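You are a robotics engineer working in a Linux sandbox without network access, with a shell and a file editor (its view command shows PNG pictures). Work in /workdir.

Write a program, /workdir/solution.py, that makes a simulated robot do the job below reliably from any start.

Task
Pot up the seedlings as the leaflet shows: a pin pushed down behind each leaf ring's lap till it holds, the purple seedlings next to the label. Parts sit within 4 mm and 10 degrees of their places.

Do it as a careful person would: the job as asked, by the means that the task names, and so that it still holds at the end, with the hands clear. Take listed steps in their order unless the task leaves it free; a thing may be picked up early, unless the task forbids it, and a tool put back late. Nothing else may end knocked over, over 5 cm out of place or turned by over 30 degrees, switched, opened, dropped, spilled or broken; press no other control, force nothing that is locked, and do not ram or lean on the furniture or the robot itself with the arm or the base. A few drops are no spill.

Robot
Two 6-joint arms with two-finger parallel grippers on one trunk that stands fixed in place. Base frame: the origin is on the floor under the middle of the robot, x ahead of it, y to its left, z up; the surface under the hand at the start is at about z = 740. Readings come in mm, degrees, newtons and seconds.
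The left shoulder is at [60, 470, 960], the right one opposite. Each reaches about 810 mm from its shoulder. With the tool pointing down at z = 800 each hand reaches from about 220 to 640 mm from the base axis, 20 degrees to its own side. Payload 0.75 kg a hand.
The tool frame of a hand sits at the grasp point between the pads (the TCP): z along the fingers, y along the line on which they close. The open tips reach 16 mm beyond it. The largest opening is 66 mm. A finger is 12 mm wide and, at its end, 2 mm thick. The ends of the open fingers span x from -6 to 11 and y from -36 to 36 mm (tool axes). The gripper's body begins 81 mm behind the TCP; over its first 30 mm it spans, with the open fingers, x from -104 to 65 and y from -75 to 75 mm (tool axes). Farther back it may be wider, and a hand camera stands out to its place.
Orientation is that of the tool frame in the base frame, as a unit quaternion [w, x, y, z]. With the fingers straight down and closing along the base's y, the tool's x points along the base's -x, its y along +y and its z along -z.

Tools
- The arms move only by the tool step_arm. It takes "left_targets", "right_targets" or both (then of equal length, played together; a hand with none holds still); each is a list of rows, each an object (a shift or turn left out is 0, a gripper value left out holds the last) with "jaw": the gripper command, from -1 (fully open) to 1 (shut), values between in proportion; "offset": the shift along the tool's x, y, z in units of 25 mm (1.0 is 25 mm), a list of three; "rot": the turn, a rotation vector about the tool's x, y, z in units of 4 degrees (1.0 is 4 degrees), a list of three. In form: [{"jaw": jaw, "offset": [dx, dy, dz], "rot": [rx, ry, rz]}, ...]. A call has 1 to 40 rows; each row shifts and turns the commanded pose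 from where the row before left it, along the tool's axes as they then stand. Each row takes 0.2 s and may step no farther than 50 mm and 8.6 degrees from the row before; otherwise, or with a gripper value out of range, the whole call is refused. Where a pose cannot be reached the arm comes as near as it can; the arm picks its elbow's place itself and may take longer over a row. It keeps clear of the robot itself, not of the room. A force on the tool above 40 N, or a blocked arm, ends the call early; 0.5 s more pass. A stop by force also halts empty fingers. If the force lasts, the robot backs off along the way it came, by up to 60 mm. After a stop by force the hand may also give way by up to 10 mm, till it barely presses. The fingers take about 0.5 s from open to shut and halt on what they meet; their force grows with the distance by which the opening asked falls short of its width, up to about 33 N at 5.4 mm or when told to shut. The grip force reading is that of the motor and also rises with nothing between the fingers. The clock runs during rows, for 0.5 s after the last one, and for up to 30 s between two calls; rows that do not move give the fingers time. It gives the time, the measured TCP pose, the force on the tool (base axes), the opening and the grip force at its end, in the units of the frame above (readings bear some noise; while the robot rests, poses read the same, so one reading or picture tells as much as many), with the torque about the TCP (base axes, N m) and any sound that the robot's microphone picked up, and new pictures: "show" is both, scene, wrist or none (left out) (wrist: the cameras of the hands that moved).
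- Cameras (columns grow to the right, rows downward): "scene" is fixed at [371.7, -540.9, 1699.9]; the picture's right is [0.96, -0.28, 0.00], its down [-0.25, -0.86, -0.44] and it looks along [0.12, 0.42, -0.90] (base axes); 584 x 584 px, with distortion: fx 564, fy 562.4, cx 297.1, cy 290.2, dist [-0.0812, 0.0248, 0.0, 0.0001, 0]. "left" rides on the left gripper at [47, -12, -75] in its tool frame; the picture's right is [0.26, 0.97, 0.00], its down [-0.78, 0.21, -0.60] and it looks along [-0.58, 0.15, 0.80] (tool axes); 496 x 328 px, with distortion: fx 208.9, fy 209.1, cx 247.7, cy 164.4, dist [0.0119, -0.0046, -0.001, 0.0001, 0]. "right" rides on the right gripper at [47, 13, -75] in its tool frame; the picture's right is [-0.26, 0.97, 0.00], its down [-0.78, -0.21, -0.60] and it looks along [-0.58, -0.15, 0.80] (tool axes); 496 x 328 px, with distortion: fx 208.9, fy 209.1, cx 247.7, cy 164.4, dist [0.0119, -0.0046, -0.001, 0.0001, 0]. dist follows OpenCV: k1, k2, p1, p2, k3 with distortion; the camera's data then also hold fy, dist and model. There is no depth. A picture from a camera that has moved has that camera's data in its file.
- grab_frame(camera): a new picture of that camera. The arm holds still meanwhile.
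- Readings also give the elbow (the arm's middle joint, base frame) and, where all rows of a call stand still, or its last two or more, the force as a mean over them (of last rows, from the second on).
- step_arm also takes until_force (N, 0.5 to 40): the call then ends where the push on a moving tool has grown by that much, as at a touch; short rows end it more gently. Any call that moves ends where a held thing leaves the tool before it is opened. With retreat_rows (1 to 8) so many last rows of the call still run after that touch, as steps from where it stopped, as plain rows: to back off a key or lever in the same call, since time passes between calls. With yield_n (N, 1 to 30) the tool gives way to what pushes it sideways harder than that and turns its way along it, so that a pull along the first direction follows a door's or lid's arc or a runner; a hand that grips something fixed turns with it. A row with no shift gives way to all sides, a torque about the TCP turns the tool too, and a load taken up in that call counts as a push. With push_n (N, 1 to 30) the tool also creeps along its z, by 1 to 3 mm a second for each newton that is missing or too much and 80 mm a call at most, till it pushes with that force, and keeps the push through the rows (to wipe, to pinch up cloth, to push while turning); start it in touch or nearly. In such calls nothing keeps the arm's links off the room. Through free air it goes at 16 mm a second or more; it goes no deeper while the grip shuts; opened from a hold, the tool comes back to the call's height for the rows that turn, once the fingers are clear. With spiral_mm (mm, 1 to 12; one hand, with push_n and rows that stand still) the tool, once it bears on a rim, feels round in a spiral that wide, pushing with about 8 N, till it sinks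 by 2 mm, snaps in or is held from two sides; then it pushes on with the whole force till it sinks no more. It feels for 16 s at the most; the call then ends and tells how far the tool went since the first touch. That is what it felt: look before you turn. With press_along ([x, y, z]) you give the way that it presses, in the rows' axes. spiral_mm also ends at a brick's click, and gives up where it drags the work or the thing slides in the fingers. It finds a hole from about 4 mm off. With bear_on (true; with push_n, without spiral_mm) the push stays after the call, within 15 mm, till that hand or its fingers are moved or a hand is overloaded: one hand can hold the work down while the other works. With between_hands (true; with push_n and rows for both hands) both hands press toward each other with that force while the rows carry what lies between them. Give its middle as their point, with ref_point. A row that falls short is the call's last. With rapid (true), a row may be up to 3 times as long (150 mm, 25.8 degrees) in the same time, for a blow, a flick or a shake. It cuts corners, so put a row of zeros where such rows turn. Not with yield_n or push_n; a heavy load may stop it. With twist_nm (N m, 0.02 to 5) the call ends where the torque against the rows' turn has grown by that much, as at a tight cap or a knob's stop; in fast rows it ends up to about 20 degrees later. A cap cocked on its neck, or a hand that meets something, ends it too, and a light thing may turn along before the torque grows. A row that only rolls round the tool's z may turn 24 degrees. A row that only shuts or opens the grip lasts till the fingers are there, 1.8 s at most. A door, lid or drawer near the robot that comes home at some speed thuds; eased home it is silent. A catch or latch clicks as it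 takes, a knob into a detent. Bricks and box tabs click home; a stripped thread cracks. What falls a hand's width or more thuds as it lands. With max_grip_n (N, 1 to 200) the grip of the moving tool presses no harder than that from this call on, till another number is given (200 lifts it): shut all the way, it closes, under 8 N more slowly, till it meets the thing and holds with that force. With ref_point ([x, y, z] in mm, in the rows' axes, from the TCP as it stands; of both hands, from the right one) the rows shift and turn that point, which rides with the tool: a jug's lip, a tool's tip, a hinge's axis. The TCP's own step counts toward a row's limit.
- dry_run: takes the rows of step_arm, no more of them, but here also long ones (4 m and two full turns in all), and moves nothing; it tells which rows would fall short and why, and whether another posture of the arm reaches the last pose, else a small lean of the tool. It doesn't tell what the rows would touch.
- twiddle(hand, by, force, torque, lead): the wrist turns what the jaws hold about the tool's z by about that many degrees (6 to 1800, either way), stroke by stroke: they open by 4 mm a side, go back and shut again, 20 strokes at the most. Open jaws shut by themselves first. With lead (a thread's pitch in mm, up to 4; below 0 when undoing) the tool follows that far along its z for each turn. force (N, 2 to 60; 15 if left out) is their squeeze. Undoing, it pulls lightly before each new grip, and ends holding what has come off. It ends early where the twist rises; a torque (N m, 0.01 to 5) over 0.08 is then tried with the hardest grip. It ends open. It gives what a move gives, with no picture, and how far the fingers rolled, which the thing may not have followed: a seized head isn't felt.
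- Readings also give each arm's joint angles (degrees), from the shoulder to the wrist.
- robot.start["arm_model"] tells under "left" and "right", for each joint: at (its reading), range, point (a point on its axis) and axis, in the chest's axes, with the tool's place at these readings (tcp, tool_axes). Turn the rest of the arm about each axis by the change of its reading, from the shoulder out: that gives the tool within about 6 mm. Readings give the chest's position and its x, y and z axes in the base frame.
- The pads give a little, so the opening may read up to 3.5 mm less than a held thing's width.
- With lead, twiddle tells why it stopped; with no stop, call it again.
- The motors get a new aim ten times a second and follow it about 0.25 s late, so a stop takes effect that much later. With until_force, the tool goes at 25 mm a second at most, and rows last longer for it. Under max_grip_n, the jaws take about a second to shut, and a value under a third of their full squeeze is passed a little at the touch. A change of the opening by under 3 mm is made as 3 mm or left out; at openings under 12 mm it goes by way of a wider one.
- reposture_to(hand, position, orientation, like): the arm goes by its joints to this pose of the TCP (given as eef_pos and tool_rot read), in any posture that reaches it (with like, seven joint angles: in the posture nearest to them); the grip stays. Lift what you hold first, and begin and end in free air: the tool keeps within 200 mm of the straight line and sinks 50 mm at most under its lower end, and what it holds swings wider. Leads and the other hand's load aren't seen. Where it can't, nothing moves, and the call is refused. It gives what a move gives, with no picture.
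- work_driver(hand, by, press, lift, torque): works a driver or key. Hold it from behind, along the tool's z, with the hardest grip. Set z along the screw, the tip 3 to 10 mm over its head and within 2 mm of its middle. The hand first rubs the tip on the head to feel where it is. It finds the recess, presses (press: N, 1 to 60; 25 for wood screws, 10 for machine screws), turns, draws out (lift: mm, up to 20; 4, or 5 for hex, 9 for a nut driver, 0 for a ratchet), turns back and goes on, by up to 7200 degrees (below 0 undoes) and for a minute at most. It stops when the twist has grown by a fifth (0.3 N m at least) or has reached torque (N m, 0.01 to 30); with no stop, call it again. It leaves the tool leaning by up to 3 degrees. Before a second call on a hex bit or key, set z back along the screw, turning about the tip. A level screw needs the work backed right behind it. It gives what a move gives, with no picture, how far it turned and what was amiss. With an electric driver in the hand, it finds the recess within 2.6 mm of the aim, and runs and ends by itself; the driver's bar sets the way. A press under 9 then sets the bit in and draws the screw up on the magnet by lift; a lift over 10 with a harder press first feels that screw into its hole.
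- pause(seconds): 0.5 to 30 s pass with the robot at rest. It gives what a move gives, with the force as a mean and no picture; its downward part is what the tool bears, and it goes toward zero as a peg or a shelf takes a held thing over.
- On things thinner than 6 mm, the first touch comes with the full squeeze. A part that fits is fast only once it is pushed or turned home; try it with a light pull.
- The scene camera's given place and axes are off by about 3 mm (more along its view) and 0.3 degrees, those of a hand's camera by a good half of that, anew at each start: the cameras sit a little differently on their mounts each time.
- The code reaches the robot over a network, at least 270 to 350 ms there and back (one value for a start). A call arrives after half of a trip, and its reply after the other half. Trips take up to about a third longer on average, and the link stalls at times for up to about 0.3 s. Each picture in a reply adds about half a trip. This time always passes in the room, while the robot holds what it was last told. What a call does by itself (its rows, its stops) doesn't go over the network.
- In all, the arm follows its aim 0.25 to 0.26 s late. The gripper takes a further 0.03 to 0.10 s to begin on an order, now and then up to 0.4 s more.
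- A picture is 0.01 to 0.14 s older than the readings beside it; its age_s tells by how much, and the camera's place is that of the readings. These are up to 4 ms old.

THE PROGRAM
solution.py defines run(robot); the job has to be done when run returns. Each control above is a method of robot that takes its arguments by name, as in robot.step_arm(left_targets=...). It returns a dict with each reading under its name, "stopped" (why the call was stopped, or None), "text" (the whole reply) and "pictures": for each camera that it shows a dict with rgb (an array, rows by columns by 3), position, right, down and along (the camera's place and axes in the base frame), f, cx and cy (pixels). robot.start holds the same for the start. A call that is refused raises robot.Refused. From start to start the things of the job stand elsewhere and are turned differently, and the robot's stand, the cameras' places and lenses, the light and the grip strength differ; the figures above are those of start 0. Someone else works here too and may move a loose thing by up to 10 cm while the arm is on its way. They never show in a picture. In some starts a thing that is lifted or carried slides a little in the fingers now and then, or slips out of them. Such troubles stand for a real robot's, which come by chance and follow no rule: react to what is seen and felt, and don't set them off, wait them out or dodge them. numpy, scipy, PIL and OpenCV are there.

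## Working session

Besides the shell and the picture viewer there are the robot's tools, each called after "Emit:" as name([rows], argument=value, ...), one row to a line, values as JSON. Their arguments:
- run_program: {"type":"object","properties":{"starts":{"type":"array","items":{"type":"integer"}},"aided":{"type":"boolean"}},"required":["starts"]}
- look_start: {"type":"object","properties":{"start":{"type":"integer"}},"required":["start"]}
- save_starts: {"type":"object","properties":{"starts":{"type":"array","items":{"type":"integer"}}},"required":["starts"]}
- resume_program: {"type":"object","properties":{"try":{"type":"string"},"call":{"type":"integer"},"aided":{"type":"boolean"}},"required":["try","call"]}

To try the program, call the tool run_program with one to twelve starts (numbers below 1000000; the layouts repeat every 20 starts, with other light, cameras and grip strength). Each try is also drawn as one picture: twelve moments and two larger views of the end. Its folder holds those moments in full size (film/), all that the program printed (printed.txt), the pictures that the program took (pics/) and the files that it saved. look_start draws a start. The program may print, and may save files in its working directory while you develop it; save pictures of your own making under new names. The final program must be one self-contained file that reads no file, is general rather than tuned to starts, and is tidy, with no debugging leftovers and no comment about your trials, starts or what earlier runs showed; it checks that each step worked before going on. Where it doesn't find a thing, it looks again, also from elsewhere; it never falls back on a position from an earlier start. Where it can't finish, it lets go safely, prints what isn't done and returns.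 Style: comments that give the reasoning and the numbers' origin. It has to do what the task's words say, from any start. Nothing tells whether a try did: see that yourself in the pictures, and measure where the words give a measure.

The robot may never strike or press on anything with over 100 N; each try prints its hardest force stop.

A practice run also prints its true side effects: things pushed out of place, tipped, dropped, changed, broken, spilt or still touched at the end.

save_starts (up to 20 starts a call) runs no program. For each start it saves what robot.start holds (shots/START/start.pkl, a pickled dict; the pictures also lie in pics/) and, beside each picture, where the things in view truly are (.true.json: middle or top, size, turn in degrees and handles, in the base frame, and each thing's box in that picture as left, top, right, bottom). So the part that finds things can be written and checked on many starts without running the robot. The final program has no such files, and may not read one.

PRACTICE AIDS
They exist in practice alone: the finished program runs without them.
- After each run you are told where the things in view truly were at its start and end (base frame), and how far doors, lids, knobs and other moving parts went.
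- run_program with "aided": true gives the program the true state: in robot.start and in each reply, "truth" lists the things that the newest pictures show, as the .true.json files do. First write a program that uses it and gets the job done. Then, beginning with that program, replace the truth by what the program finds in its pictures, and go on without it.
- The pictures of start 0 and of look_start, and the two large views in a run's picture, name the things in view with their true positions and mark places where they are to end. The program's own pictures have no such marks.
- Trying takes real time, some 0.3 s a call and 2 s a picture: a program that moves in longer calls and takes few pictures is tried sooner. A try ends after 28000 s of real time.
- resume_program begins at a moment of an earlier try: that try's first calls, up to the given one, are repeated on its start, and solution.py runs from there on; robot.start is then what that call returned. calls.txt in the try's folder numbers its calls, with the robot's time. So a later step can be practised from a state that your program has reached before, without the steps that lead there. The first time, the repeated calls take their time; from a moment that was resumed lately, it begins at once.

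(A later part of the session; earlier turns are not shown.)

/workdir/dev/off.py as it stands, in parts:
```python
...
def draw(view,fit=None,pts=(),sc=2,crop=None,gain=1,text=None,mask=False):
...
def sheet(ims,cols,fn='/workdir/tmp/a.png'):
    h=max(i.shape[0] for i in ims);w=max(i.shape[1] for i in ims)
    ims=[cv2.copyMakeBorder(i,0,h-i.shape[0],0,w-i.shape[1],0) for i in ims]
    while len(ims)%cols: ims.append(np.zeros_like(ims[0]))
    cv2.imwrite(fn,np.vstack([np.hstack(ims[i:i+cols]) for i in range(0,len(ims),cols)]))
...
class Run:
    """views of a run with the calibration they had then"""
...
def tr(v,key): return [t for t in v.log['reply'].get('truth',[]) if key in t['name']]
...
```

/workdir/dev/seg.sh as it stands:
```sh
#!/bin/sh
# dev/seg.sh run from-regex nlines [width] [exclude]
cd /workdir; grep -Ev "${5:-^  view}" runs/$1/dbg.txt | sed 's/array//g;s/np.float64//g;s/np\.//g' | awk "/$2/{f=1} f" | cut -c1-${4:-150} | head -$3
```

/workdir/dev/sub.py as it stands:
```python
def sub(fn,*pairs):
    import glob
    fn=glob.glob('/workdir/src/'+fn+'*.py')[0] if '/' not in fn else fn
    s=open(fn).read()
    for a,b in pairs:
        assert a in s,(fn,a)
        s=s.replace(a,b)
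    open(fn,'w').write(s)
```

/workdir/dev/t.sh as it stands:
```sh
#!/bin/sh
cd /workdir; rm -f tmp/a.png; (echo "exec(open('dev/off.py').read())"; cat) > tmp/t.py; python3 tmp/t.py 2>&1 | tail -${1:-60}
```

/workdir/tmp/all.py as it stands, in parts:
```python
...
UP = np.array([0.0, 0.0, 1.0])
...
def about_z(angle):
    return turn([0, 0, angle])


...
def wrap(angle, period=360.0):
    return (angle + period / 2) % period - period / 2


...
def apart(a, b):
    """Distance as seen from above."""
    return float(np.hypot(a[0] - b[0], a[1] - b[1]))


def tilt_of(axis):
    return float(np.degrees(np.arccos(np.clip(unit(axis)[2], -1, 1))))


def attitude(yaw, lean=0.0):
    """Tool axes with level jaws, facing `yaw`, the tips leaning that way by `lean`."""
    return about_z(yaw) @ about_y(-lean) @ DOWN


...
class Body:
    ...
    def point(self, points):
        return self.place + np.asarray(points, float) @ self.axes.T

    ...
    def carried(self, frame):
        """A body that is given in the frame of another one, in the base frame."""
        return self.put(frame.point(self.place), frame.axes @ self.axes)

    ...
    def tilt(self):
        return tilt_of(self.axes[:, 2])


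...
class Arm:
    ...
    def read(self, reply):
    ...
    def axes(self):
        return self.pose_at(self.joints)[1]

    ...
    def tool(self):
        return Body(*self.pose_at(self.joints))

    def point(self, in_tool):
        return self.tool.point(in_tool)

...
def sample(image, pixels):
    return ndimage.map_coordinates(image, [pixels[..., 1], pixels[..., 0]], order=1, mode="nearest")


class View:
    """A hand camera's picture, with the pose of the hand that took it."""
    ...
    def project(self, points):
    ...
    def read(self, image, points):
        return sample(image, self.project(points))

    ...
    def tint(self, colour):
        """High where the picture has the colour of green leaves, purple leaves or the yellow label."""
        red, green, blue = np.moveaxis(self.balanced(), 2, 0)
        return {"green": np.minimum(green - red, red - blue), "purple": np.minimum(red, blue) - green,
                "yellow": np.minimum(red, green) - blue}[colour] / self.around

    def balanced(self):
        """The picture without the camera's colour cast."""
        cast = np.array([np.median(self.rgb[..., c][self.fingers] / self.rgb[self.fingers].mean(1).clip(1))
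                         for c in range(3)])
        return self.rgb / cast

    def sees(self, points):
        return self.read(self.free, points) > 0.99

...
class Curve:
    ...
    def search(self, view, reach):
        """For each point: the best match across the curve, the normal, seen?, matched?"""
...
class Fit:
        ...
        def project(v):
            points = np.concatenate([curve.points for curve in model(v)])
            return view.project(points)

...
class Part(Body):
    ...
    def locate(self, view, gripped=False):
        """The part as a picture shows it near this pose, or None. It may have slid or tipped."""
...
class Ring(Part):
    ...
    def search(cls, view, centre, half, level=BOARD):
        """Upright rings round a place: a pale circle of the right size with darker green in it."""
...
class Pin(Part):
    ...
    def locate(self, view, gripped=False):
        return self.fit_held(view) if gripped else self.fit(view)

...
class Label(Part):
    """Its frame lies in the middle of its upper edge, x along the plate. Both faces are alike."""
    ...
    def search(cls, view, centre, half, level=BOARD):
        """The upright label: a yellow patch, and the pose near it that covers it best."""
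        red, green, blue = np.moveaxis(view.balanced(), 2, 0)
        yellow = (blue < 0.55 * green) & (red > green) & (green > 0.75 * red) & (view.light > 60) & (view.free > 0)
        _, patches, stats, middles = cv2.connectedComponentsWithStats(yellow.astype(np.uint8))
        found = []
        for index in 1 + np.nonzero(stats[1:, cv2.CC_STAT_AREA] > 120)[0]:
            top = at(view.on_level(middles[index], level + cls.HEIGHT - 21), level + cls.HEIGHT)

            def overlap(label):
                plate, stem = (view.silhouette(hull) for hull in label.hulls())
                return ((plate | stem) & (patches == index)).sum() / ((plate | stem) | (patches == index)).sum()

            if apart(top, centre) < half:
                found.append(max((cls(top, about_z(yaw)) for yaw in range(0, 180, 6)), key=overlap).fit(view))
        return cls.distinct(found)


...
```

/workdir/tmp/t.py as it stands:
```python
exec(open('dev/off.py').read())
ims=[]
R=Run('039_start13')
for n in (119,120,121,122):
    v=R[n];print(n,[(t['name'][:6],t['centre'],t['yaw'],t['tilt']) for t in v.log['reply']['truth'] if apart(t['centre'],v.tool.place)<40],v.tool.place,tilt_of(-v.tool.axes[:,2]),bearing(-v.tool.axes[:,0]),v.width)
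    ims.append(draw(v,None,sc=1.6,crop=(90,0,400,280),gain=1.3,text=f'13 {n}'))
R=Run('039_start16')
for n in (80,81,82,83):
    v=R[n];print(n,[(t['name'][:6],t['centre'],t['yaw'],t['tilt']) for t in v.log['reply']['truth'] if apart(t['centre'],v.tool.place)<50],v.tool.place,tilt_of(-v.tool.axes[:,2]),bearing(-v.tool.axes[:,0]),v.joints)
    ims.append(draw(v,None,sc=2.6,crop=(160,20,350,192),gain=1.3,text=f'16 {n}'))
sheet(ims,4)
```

View /workdir/tmp/a.png

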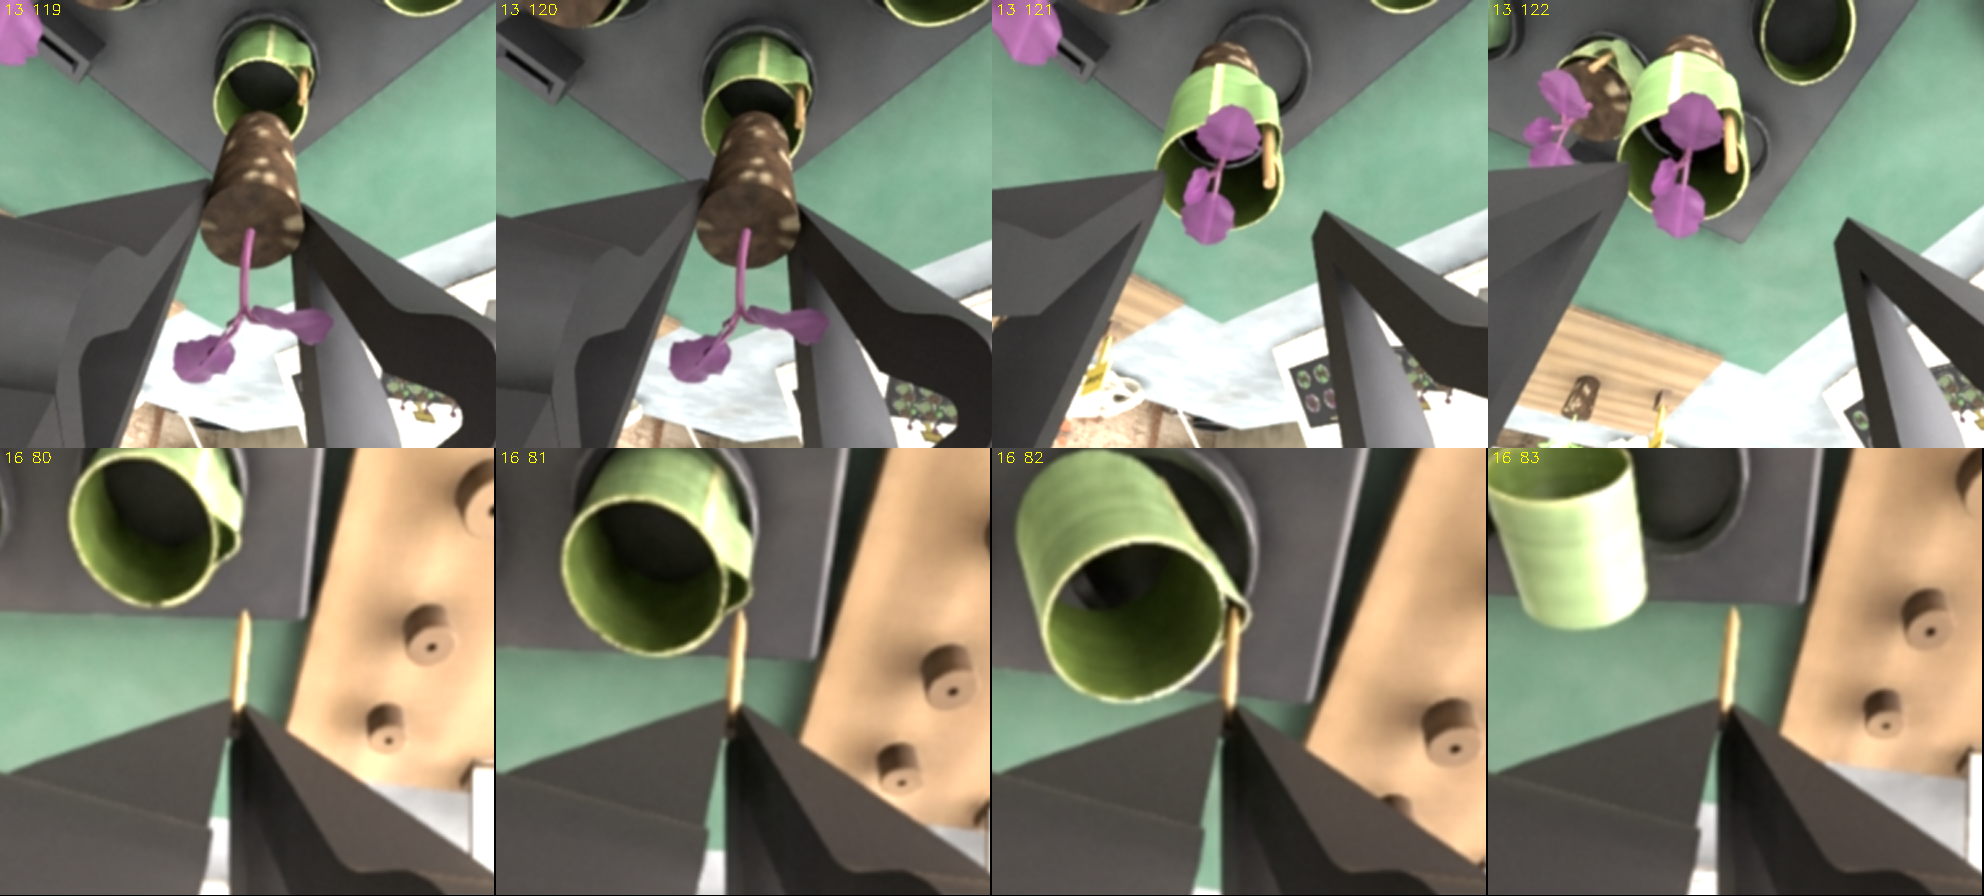

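```bash
cd /workdir && cat > dev/pins.py <<'E'
import re,sys,glob
for d in sorted(glob.glob(f'runs/{sys.argv[1]}*')):
    t=open(d+'/dbg.txt').read()
    for seg in re.split(r'^## ',t,flags=re.M):
        if not seg.startswith('pin') or 'ease' not in seg: continue
        a,b=seg.split('ease',1)
        st=re.findall(r'bear z (\S+) load (\S+) \[(.*?)\] lag (\S+) F (\S+)',a)
        tip=re.findall(r"tip in ring', array\(\[(.*?)\]",seg);tilt=re.findall(r"see_ring \(\(array\(.*?\), \S+ (\S+)\)",seg)
        lean=re.findall(r'lean (\d+)',seg)
        pr=re.findall(r'bear z (\S+) load (\S+) .*? lag (\S+)',b)
        print(d[-2:],seg[4],'L'+''.join(lean),' '.join(f'{float(z)-788:.1f}/{l}' if l!='1.2' else f'{float(z)-788:.1f}' for z,l,_,_,_ in st),'|',' '.join(tip[-1].split()),'tilt',tilt[-1],'| max',max(float(p[1]) for p in pr) if pr else '', 'FAIL' if 'FAILED' in seg else '')
E
python3 dev/pins.py 039
```

```text
11 0 L0 5.7 3.8 0.5 -1.5 -4.5 | 1.8, -21. , -5. tilt 3.4 | max 2.9 
11 1 L1 6.4 4.3 1.8 0.4 -0.4 -1.9 -4.1 | -0. , -20.7, -4.4 tilt 0.4 | max 2.9 
11 2 L0 5.7 3.7 2.5 1.7 -2.2 -5.1 | 0.6, -20.9, -5.5 tilt 2.0 | max 2.8 
11 3 L0 8.3 8.4 6.5/1.9 5.5/1.9 4.7/1.9 0.6/1.9 -0.8/1.9 -3.1/1.9 -5.0/1.9 | -0.9, -20.7, -5.4 tilt 0.4 | max 3.2 
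11 4 L0 7.0 4.9 -0.4 -2.8 -6.0 | 0.7, -21.6, -6. tilt 2.9 | max 1.5 
11 5 L1 9.4 6.2 5.6 3.0/1.9 -0.7/1.9 -3.6/1.9 -6.2/1.9 | -1.3, -20.9, -6.2 tilt 3.6 | max 3.5 
12 0 L0 6.5 3.7 2.5 -0.9 -2.3 -3.3 | -0.2, -20.1, -3.5 tilt 0.5 | max 2.6 
12 1 L0 8.2 5.2 3.7 0.9 -1.2 -3.9 | 1. , -21.9, -4.4 tilt 0.4 | max 2.2 
12 2 L6 7.1 3.0 -0.1 -3.7 -3.8 -3.8 -4.7/1.9 | 0.1, -20.9, -6. tilt 2.3 | max 5.2 
12 3 L0 7.6 6.8/1.9 4.6/2.5 0.8/2.5 -3.0/2.5 -5.3/2.5 | 0.1, -20.8, -5.6 tilt 0.3 | max 3.4 
12 4 L0 7.8 6.8 4.1/1.9 1.4/1.9 -2.2/1.9 -4.5/1.9 | 0.4, -21.6, -5.1 tilt 0.6 | max 3.3 
12 5 L0 8.1 6.1 4.2 3.0 1.7 0.7 -0.6 -1.5 -2.9 -3.5 -6.3/1.9 | -0.5, -20.8, -6.4 tilt 3.2 | max 2.7 
13 0 L0 7.6 4.6/1.9 3.4/1.9 0.0/2.5 -3.5/2.5 | 1.1, -22.6, -3.7 tilt 2.6 | max 6.2 
13 1 L0 5.1 3.0 0.1 -3.5/1.9 | -0.1, -21.1, -4.4 tilt 0.6 | max 3.0 
13 2 L14 0.7 -1.4 -2.8 -7.8 | -0.7, -21.2, -7.1 tilt 2.4 | max 4.0 
13 3 L1 7.5 6.3 4.6 2.0 -0.6 -2.0 -4.0 | -0.2, -21.3, -4.7 tilt 0.4 | max 3.3 
13 4 L1 9.5 7.9/1.9 7.7/1.9 4.7/1.9 0.8/1.9 -1.6/1.9 -2.0/1.9 -6.5/1.9 | -0.3, -21. , -6.6 tilt 1.4 | max 3.2 
13 5 L12 8.0 6.8 2.8 -1.3 -4.5 -8.0 | 0.5, -21.5, -8.6 tilt 3.0 | max 2.1 
16 0 L1 5.6 4.2 2.6 1.7 -1.6 -3.7 | -0.8, -21.4, -4.3 tilt 0.4 | max 2.7 
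16 1 L0 5.0 4.3 -0.4/1.9 -4.6/1.9 | 0.9, -20.5, -4.8 tilt 0.3 | max 3.3 
16 2 L14 2.8 -0.5 -2.9 -3.5 -8.1/1.9 | 0.4, -21.6, -6.8 tilt 3.0 | max 1.7 
16 3 L0 8.0 5.5 4.3 2.4 -1.0 -3.3 | 0.8, -20.7, -4.1 tilt 0.6 | max 3.7 
16 4 L4 9.0 7.8/1.9 5.3/1.9 2.5/1.9 0.6/1.9 -3.6/1.9 | 1.5, -22.3, -3.4 tilt 0.3 | max 2.3 
16 5 L16 4.6 2.2 0.7 0.7 0.8/1.9 0.4/2.5 0.4/3.1 -0.8/3.8 -8.9/3.8 | 0.2, -22.4, 8.3 tilt 0.1 | max 10.2 FAIL
17 0 L0 4.1 2.2 -0.4 -2.8 -4.6 | -0.1, -21.1, -4.9 tilt 0.5 | max 3.4 
17 1 L0 5.7 6.6 3.8/1.9 2.6/1.9 0.0/1.9 -5.4/1.9 | 1.5, -22.1, -5.2 tilt 3.1 | max 3.5 
17 2 L0 5.6 4.0 -0.3 -2.0 -5.6 | 0.7, -20.7, -6.5 tilt 1.0 | max 1.9 
17 3 L0 7.8 6.9 6.2 4.8/1.9 1.5/1.9 -0.8/1.9 -2.0/1.9 -4.2/1.9 | -0.4, -21.1, -4.2 tilt 0.1 | max 3.1 
17 4 L0 8.2 4.5/1.9 2.0/1.9 0.4/1.9 -1.7/1.9 -4.8/1.9 | 0.1, -21.1, -4.2 tilt 1.3 | max 3.6 
17 5 L1 6.4 3.2 0.4 -3.1 -5.0 | -0.1, -20.5, -5.8 tilt 0.7 | max 3.8 
18 0 L0 7.1 6.1 3.1 -0.2 -4.0 | -0.7, -21.2, -5.1 tilt 0.6 | max 1.9 
18 1 L0 6.8 3.9 3.5 0.8/1.9 -1.7/1.9 -7.4/1.9 | -0.2, -21. , -7.4 tilt 4.3 | max 4.1 
18 2 L0 5.3 5.7 2.7 -0.8 -1.0 -2.3 -4.3 | 0.2, -20.5, -4. tilt 0.2 | max 3.2 
18 3 L0 5.6 4.3 1.6 -1.8 -2.4 -5.6/1.9 | -0.8, -20.4, -6.3 tilt 3.0 | max 3.9 
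18 4 L0 7.8 7.1 6.3/1.9 4.8/1.9 2.3/1.9 -0.3/1.9 -4.1/1.9 | 1.3, -20.6, -4.6 tilt 1.3 | max 3.3 
18 5 L0 6.1 2.4 -0.7 -2.3 -4.0 -5.5 | -0.6, -20.6, -4.9 tilt 1.1 | max 2.6 
```

```bash
cd /workdir && dev/seg.sh 039_start11 '## label' 42 130 'view|xxx' | sed 's/array//g'; dev/seg.sh 039_start17 '## label' 12 130 | sed 's/array//g'; dev/t.sh <<'E'
R=Run('039_start17');ims=[]
N=[n for n,l in enumerate(R.log) if 'find' in l['tag'] and l['reply']['time']>1300][:6]
for n in N:
    v=R[n];T=tr(v,'label')
    red, green, blue = np.moveaxis(v.balanced(), 2, 0)
    if T:
        u=v.project(np.array(T[0]['centre'])+25*UP);print(n,u,[sample(c,u[None]) for c in (red,green,blue,v.light)],Label.search(v,np.array(T[0]['centre']),100))
    ims.append(draw(v,None,sc=1.3,gain=1,text=f'{n}'))
sheet(ims,3)
E
```

```text
## label 0 t=1372
track_tray (6.3, ([ 379.6,   67.3, -179.2]))
find ('label', None, (([ 550.1, -257. ,  830. ]), 99.2, 1.4), 1)
 trim [-0.09  0.46 -1.61] -> [-0.09  0.46 -1.61] 0.0s
take ('label', 'at', (([ 551.1, -256.1,  831.3]), -80.2, 0.0), 'true', ([550.0, -256.0, 789.0], -80.0, 2), 'lean 2', 'w', 55.6)
carry (([ 5.5, -0.1, -1.8]), ([ 0.3, -0.5, -0.3]), 'sh 0.92', 'w', 55.6)
track_tray (1.3, ([ 380.4,   68.1, -179.1]))
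carry (([ 6.2,  0.6, -3.5]), ([-0.6,  0.7,  0.3]), 'sh 0.94', 'w', 55.6)
track_tray (0.9, ([ 380.6,   68.9, -179.1]))
 trim [ -0.44  -0.35 -13.47] -> [ -0.44  -0.35 -13.47] 0.0s
  bear z 779.2 load 1.2 [-0.6 -0.9 10.9] lag 1.2 F 2.1 w 55.6
 trim [  0.64   0.88 -10.89] -> [ -0.07   0.25 -11.28] 5.1s
  bear z 779.3 load 1.2 [ 0.1  0.2 11. ] lag 0.8 F 2.6 w 55.6
 trim [ -0.06  -0.16 -10.97] -> [ -0.06  -0.16 -10.97] 0.0s
  bear z 778.1 load 1.9 [0.5 0.7 9.8] lag 1.5 F 2.7 w 55.9
 trim [-0.54 -0.69 -9.75] -> [-0.42 -0.18 -9.74] 1.7s
  bear z 777.6 load 1.9 [0.8 2.7 9.3] lag 1.3 F 7.7 w 55.6
 trim [-0.79 -2.65 -9.29] -> [-0.21  0.43 -9.24] 1.7s
  bear z 777.2 load 2.5 [0.5 0.8 8.9] lag 2.4 F 5.6 w 55.6
 trim [-0.52 -0.8  -8.92] -> [-0.12  0.55 -9.15] 1.7s
  bear z 777.1 load 3.1 [-0.   0.2  8.8] lag 1.8 F 7.0 w 55.6
 trim [ 0.01 -0.24 -8.85] -> [ 0.01 -0.24 -8.85] 0.0s
  bear z 776.8 load 3.8 [-0.1  0.5  8.5] lag 2.2 F 6.2 w 55.6
 trim [ 0.13 -0.52 -8.45] -> [ 0.13 -0.52 -8.45] 0.0s
  bear z 776.0 load 4.5 [-0.   0.7  7.7] lag 4.0 F 7.8 w 55.9
ease [0.2 1.1 9. ]
FAILED label 0 the label has met the slot's edge
## label 0 t=1433
carry (([ 6.1,  0.6, -6.4]), ([-0.4,  0.4,  0.4]), 'sh 0.96', 'w', 55.6)
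track_tray (0.4, ([ 380. ,   68.4, -179. ]))
carry (([ 6.4,  0.8, -7.2]), ([-0.5,  0.4,  0. ]), 'sh 0.96', 'w', 55.6)
track_tray (0.3, ([ 380.1,   68.3, -179.1]))
 trim [ -1.44  -0.93 -11.99] -> [  0.49  -0.69 -12.97] 5.0s
  bear z 779.0 load 1.2 [ 0.6 -0.2 10.7] lag 0.7 F 3.3 w 55.6
 trim [ -0.55   0.2  -10.7 ] -> [ -0.55   0.2  -10.7 ] 0.0s
  bear z 774.3 load 1.2 [-0.  -1.4  6. ] lag -0.3 F -0.7 w 55.6
 trim [ 0.04  1.4  -6.04] -> [ -0.85   0.25 -12.95] 5.1s
  bear z 777.2 load 1.2 [-0.  -1.2  8.9] lag -1.0 F 3.2 w 55.6
 trim [ 0.02  1.15 -8.9 ] -> [  0.35   0.47 -11.27] 3.4s
  bear z 777.0 load 1.2 [0.2 0.2 8.7] lag 0.3 F 3.2 w 55.6
 trim [-0.24 -0.17 -8.67] -> [-0.24 -0.17 -8.67] 0.0s
  bear z 774.1 load 1.2 [0.1 0.6 5.8] lag -0.5 F 3.3 w 55.6
## label 0 t=1307
track_tray (3.7, ([ 385.9,   70.1, -178.2]))
find TROUBLE no label is seen
FAILED label 0 no label is seen
## label 0 t=1416
track_tray (0.8, ([ 385.4,   70.4, -178.1]))
find TROUBLE no label is seen
FAILED label 0 no label is seen
## label 0 t=1523
track_tray (0.6, ([ 385.5,   70.2, -178.3]))
find TROUBLE no label is seen
FAILED label 0 no label is seen
132 [240.42 178.06] [array([202.57], dtype=float32), array([198.05], dtype=float32), array([113.76], dtype=float32), array([78.7], dtype=float32)] []
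133 [218.36 202.91] [array([199.39], dtype=float32), array([197.96], dtype=float32), array([124.], dtype=float32), array([74.95], dtype=float32)] []
134 [259.28 141.96] [array([229.38], dtype=float32), array([225.89], dtype=float32), array([128.43], dtype=float32), array([87.55], dtype=float32)] []
135 [314.3  207.93] [array([218.55], dtype=float32), array([218.23], dtype=float32), array([161.73], dtype=float32), array([79.87], dtype=float32)] []
136 [121.37 172.1 ] [array([64.56], dtype=float32), array([58.39], dtype=float32), array([47.05], dtype=float32), array([42.1], dtype=float32)] []
137 [359.8  136.78] [array([57.53], dtype=float32), array([58.83], dtype=float32), array([56.4], dtype=float32), array([68.4], dtype=float32)] []
```

View /workdir/tmp/a.png

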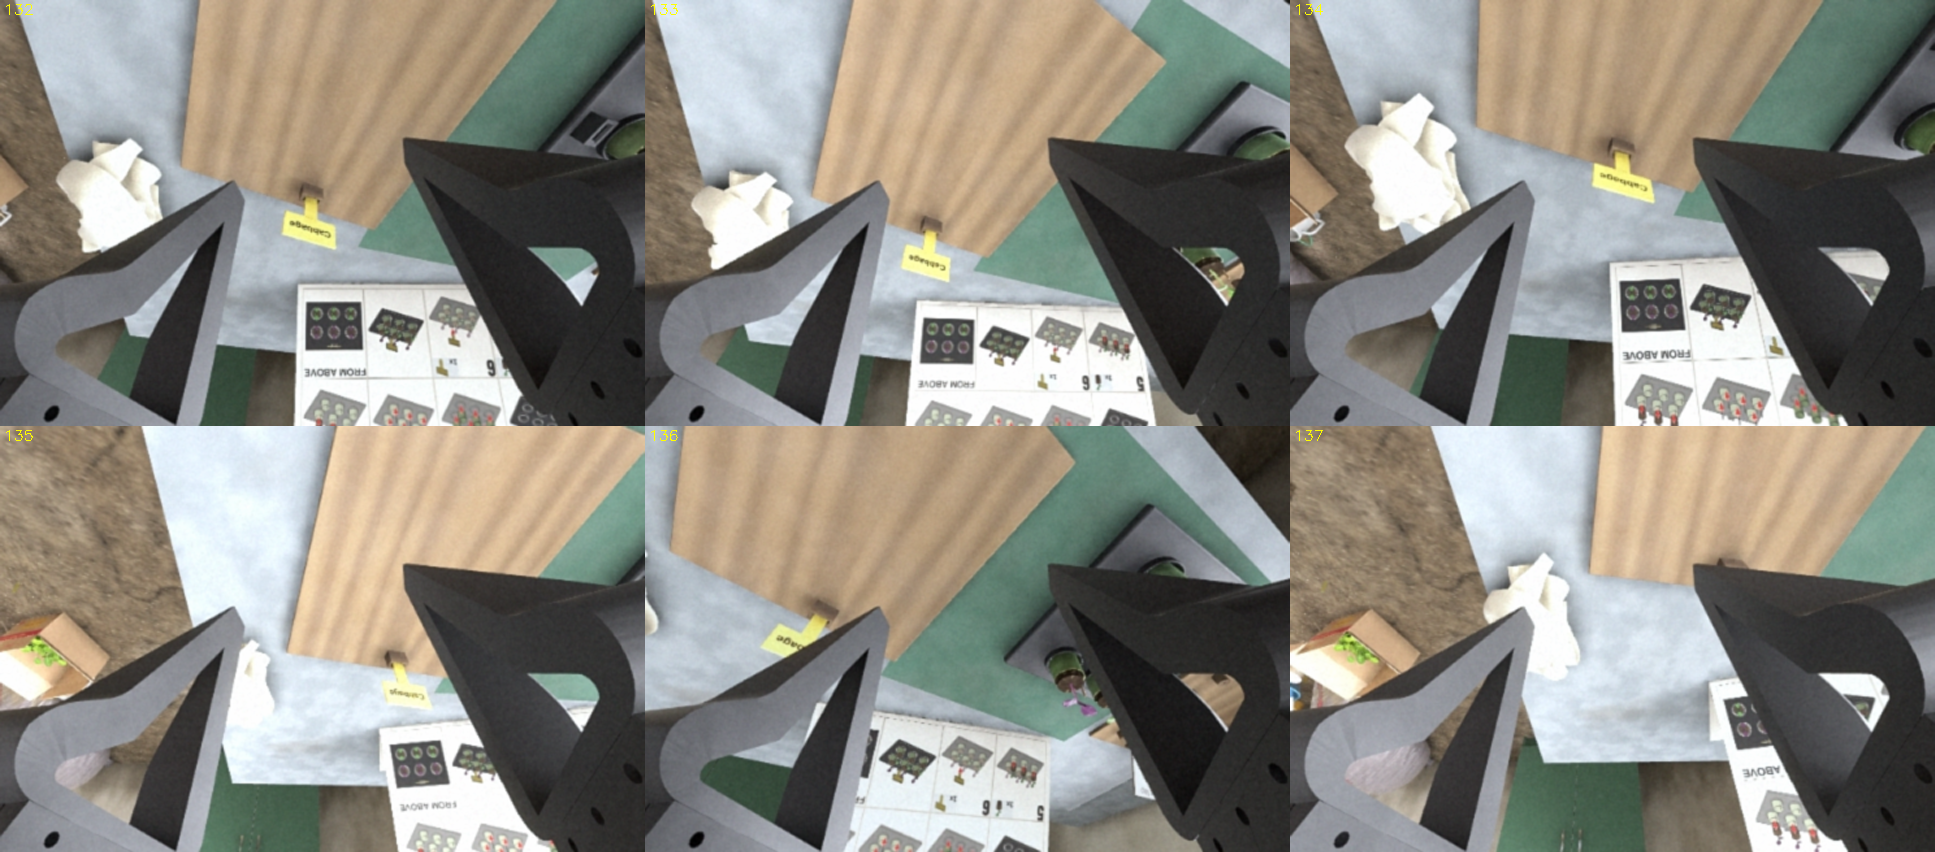

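```bash
cd /workdir && cat > tmp/ed.py <<'E'
exec(open('dev/sub.py').read())
sub('s7',
('''        red, green, blue = np.moveaxis(view.balanced(), 2, 0)
        yellow = (blue < 0.55 * green) & (red > green) & (green > 0.75 * red) & (view.light > 60) & (view.free > 0)
''','''        yellow = (view.tint("yellow") > 15) & (view.free > 0)
'''))
sub('s3',
('''"yellow": np.minimum(red, green) - blue}[colour]''','''"yellow": np.minimum(red, green) - blue - np.abs(red - green)}[colour]'''))
E
python3 tmp/ed.py; dev/t.sh 70 <<'E'
import time
for name in sorted(glob.glob('runs/03[5-9]_*')):
    try: R=Run(name[5:])
    except Exception as e: continue
    o=[];fp=0
    for n,l in enumerate(R.log):
        if l['side']!='right' or not ('find' in l['tag'] and 'tray' not in l['tag']): continue
        if len(o)>11: break
        v=R[n];T=tr(v,'label')
        if not T: continue
        t=T[0];top=np.array(t['centre'])+41*UP;L=Label(top,about_z(t['yaw']))
        vis=v.sees(L.point(L.OUTLINE[3:-3])).mean()
        S=Label.search(v,v.tool.place,400)
        fp+=sum(apart(s.place,top)>25 for s in S);S=[s for s in S if apart(s.place,top)<=25]
        if vis>.8: o.append('%.0f/%.0f'%(apart(S[0].place,top),wrap(S[0].yaw-t['yaw'],180)) if S else f'MISS{n}')
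    if o: print(name[5:],fp,*o)
E
```

```text
037_start10 0 9/1 10/-0 10/-0 10/-1 9/-0 9/-0 10/-1 8/1 9/0
037_start8 0 12/-0 11/-1 16/-2 11/-1 13/-0 10/-1 11/-1
037_start9 0 4/1
038_start14 0 6/1 6/1 5/1 5/1 5/1 5/1 5/1 6/2 4/-1
038_start15 0 7/-1 7/-1 11/1 7/-1
039_start11 0 4/-1 3/1 9/3 3/-2
039_start12 0 3/1 4/1 1/1 6/1 3/1
039_start13 0 5/1 5/1 7/1
039_start17 0 5/1 5/0 MISS95 5/0 6/0 5/-0 9/1 4/-1 6/0 5/0 5/-0 8/0
039_start18 0 6/1 6/1 6/1 MISS122 6/0
```

```bash
cd /workdir && dev/t.sh 70 <<'E'
new=View.tint
def old(self,c):
    r,g,b=np.moveaxis(self.balanced(),2,0);return (np.minimum(r,g)-b)/self.around
for name in ['037_start10','038_start14','038_start15','039_start11','039_start12','039_start18']:
    R=Run(name)
    N=[n for n,l in enumerate(R.log) if l['side']=='right' and 'carry/hover' in l['tag']]
    for n in N:
        v=R[n];t=tr(v,'label')[0];o=[]
        for f in old,new:
            View.tint=f
            h=Label(Label.IN_HAND,attitude(90,tilt_of(-v.tool.axes[:,2])).T).carried(v.tool).locate(v,True)
            o+=[h.place-41*h.axes[:,2]-t['centre'],'%.2f'%h.match.share]
        print(name,n,*o,'lean %.0f'%tilt_of(-v.tool.axes[:,2]),'tray',np.array(tr(v,'tray')[0]['centre']) if tr(v,'tray') else '')
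E
for r in 039_start12 039_start18; do dev/seg.sh $r '## label' 42 100 'view|trim|find|take' | sed 's/array//g' | awk '/^check/{exit} {print}'; done
```

```text
037_start10 158 [ 0.26 -3.69  1.54] 0.95 [ 0.29 -3.68  1.54] 0.84 lean 0 tray [339.  24. 757.]
037_start10 159 [ 0.32 -4.23  1.45] 0.96 [ 0.29 -4.14  1.33] 0.92 lean 2 tray [339.  24. 757.]
038_start14 183 [ 2.82 -4.39  0.23] 0.90 [ 2.79 -4.41  0.28] 0.83 lean 26 tray [432. 108. 757.]
038_start14 185 [ 3.4  -4.08 -0.01] 0.92 [ 3.4  -4.17  0.09] 0.89 lean 27 tray [432. 108. 757.]
038_start14 186 [ 2.99 -4.23  0.1 ] 0.90 [ 2.97 -4.33  0.21] 0.80 lean 27 tray [432. 108. 757.]
038_start14 187 [ 3.13 -4.27 -0.07] 0.92 [ 3.03 -4.72  0.28] 0.84 lean 27 tray [432. 108. 757.]
038_start14 188 [ 3.74 -3.87  0.5 ] 0.88 [ 3.75 -3.64  0.07] 0.81 lean 23 tray [432. 108. 757.]
038_start15 154 [ 0.08 -1.17  0.59] 0.96 [ 0.05 -1.35  0.9 ] 0.87 lean 2 tray [385.  72. 757.]
038_start15 155 [ 0.28 -1.52  1.15] 0.99 [ 0.08 -1.92  2.04] 0.90 lean 3 tray [385.  72. 757.]
039_start11 139 [-0.27 -2.67  2.34] 0.95 [-0.37 -2.82  2.79] 0.90 lean 2 tray [378.  69. 757.]
039_start11 140 [-0.29 -2.68  3.43] 0.95 [-0.36 -2.9   4.08] 0.92 lean 3 tray [378.  69. 757.]
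039_start11 141 [-0.12 -1.99  2.52] 0.94 [-0.09 -1.96  2.6 ] 0.83 lean 2 tray [378.  69. 757.]
039_start11 142 [ 0.04 -2.65  2.04] 0.95 [-0.01 -2.48  1.63] 0.90 lean 2 tray [378.  69. 757.]
039_start12 136 [0.24 0.51 0.2 ] 0.95 [0.24 0.59 0.1 ] 0.87 lean 22 tray [432. 101. 757.]
039_start12 137 [-0.61  1.43  0.18] 0.95 [-0.62  1.5   0.04] 0.88 lean 21 tray [432. 101. 757.]
039_start18 157 [ 0.62 -2.33 -0.48] 0.87 [ 0.62 -2.3  -1.64] 0.78 lean 6 tray [389.  73. 757.]
039_start18 158 [ 1.29 -2.23  0.23] 0.86 [ 1.14 -2.49  0.1 ] 0.79 lean 7 tray [389.  73. 757.]
## label 0 t=1322
track_tray (11.8, ([ 432.5,  102.7, -179.3]))
carry (([ 4.7,  0. , -3.6]), ([-0.3,  0.7, -0.5]), 'sh 0.95', 'w', 55.7)
track_tray (0.9, ([ 432.7,  103.3, -179.4]))
carry (([ 4.9,  0. , -3.7]), ([-0.2,  0.2,  0.2]), 'sh 0.94', 'w', 55.7)
track_tray (0.7, ([ 432.1,  103.3, -179.4]))
  bear z 776.4 load 1.2 [-0.1  0.2  8.1] lag 0.6 F 2.3 w 55.7
  bear z 772.9 load 1.2 [-0.5 -0.8  4.6] lag 1.2 F 3.1 w 55.7
  bear z 770.1 load 1.2 [ 0.  -0.1  1.8] lag 0.6 F 2.3 w 55.7
  bear z 765.5 load 1.2 [-1.9 -2.1 -2.8] lag -0.9 F -0.2 w 55.7
ease [-1.7 -1.8 -1.5]
  bear z 761.7 load 1.5 [-1.1 -2.4  6.7] lag 0.2 F 1.9 w 55.7
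  bear z 757.2 load 1.8 [-0.9 -1.8  2.2] lag 0.1 F 2.0 w 55.7
  bear z 754.0 load 1.6 [-0.9 -2.2 -1. ] lag 0.6 F 3.1 w 55.7
  bear z 753.9 load 2.2 [-1.2  0.7 -1.1] lag 1.8 F 6.0 w 55.7
press (False, ([-1. ,  0.9, -0.1]))
## label 0 t=1492
track_tray (6.3, ([ 391.6,   71.3, -178.6]))
carry (([ 3.9,  0.1, -4.3]), ([ 1.3, -0. ,  0.1]), 'sh 0.87', 'w', 55.5)
track_tray (1.6, ([ 392.1,   71.6, -178.1]))
carry (([ 4.5,  0.4, -5.2]), ([-0.5,  0.4,  0. ]), 'sh 0.85', 'w', 55.5)
track_tray (0.8, ([ 391.4,   71.6, -178.1]))
  bear z 781.9 load 1.2 [ 0.1 -1.6 13.6] lag 0.7 F 2.3 w 55.5
  bear z 774.2 load 1.2 [-2.6 -3.4  5.9] lag -1.3 F 1.0 w 55.5
  bear z 770.3 load 1.2 [-0.8 -1.8  2. ] lag 0.2 F 1.2 w 55.5
  bear z 765.7 load 1.2 [-1.3 -2.  -2.6] lag 0.7 F 0.9 w 55.5
ease [-1.  -1.7 -1.3]
  bear z 762.2 load 1.5 [-1.2 -1.7  7.2] lag 0.4 F 2.4 w 55.5
  bear z 758.1 load 2.0 [-1.2 -1.5  3.1] lag 1.3 F 2.7 w 55.5
  bear z 755.2 load 3.1 [-1.  -1.7  0.2] lag 2.3 F 6.2 w 55.5
press (False, ([-0.8, -1.5,  1.2]))
```

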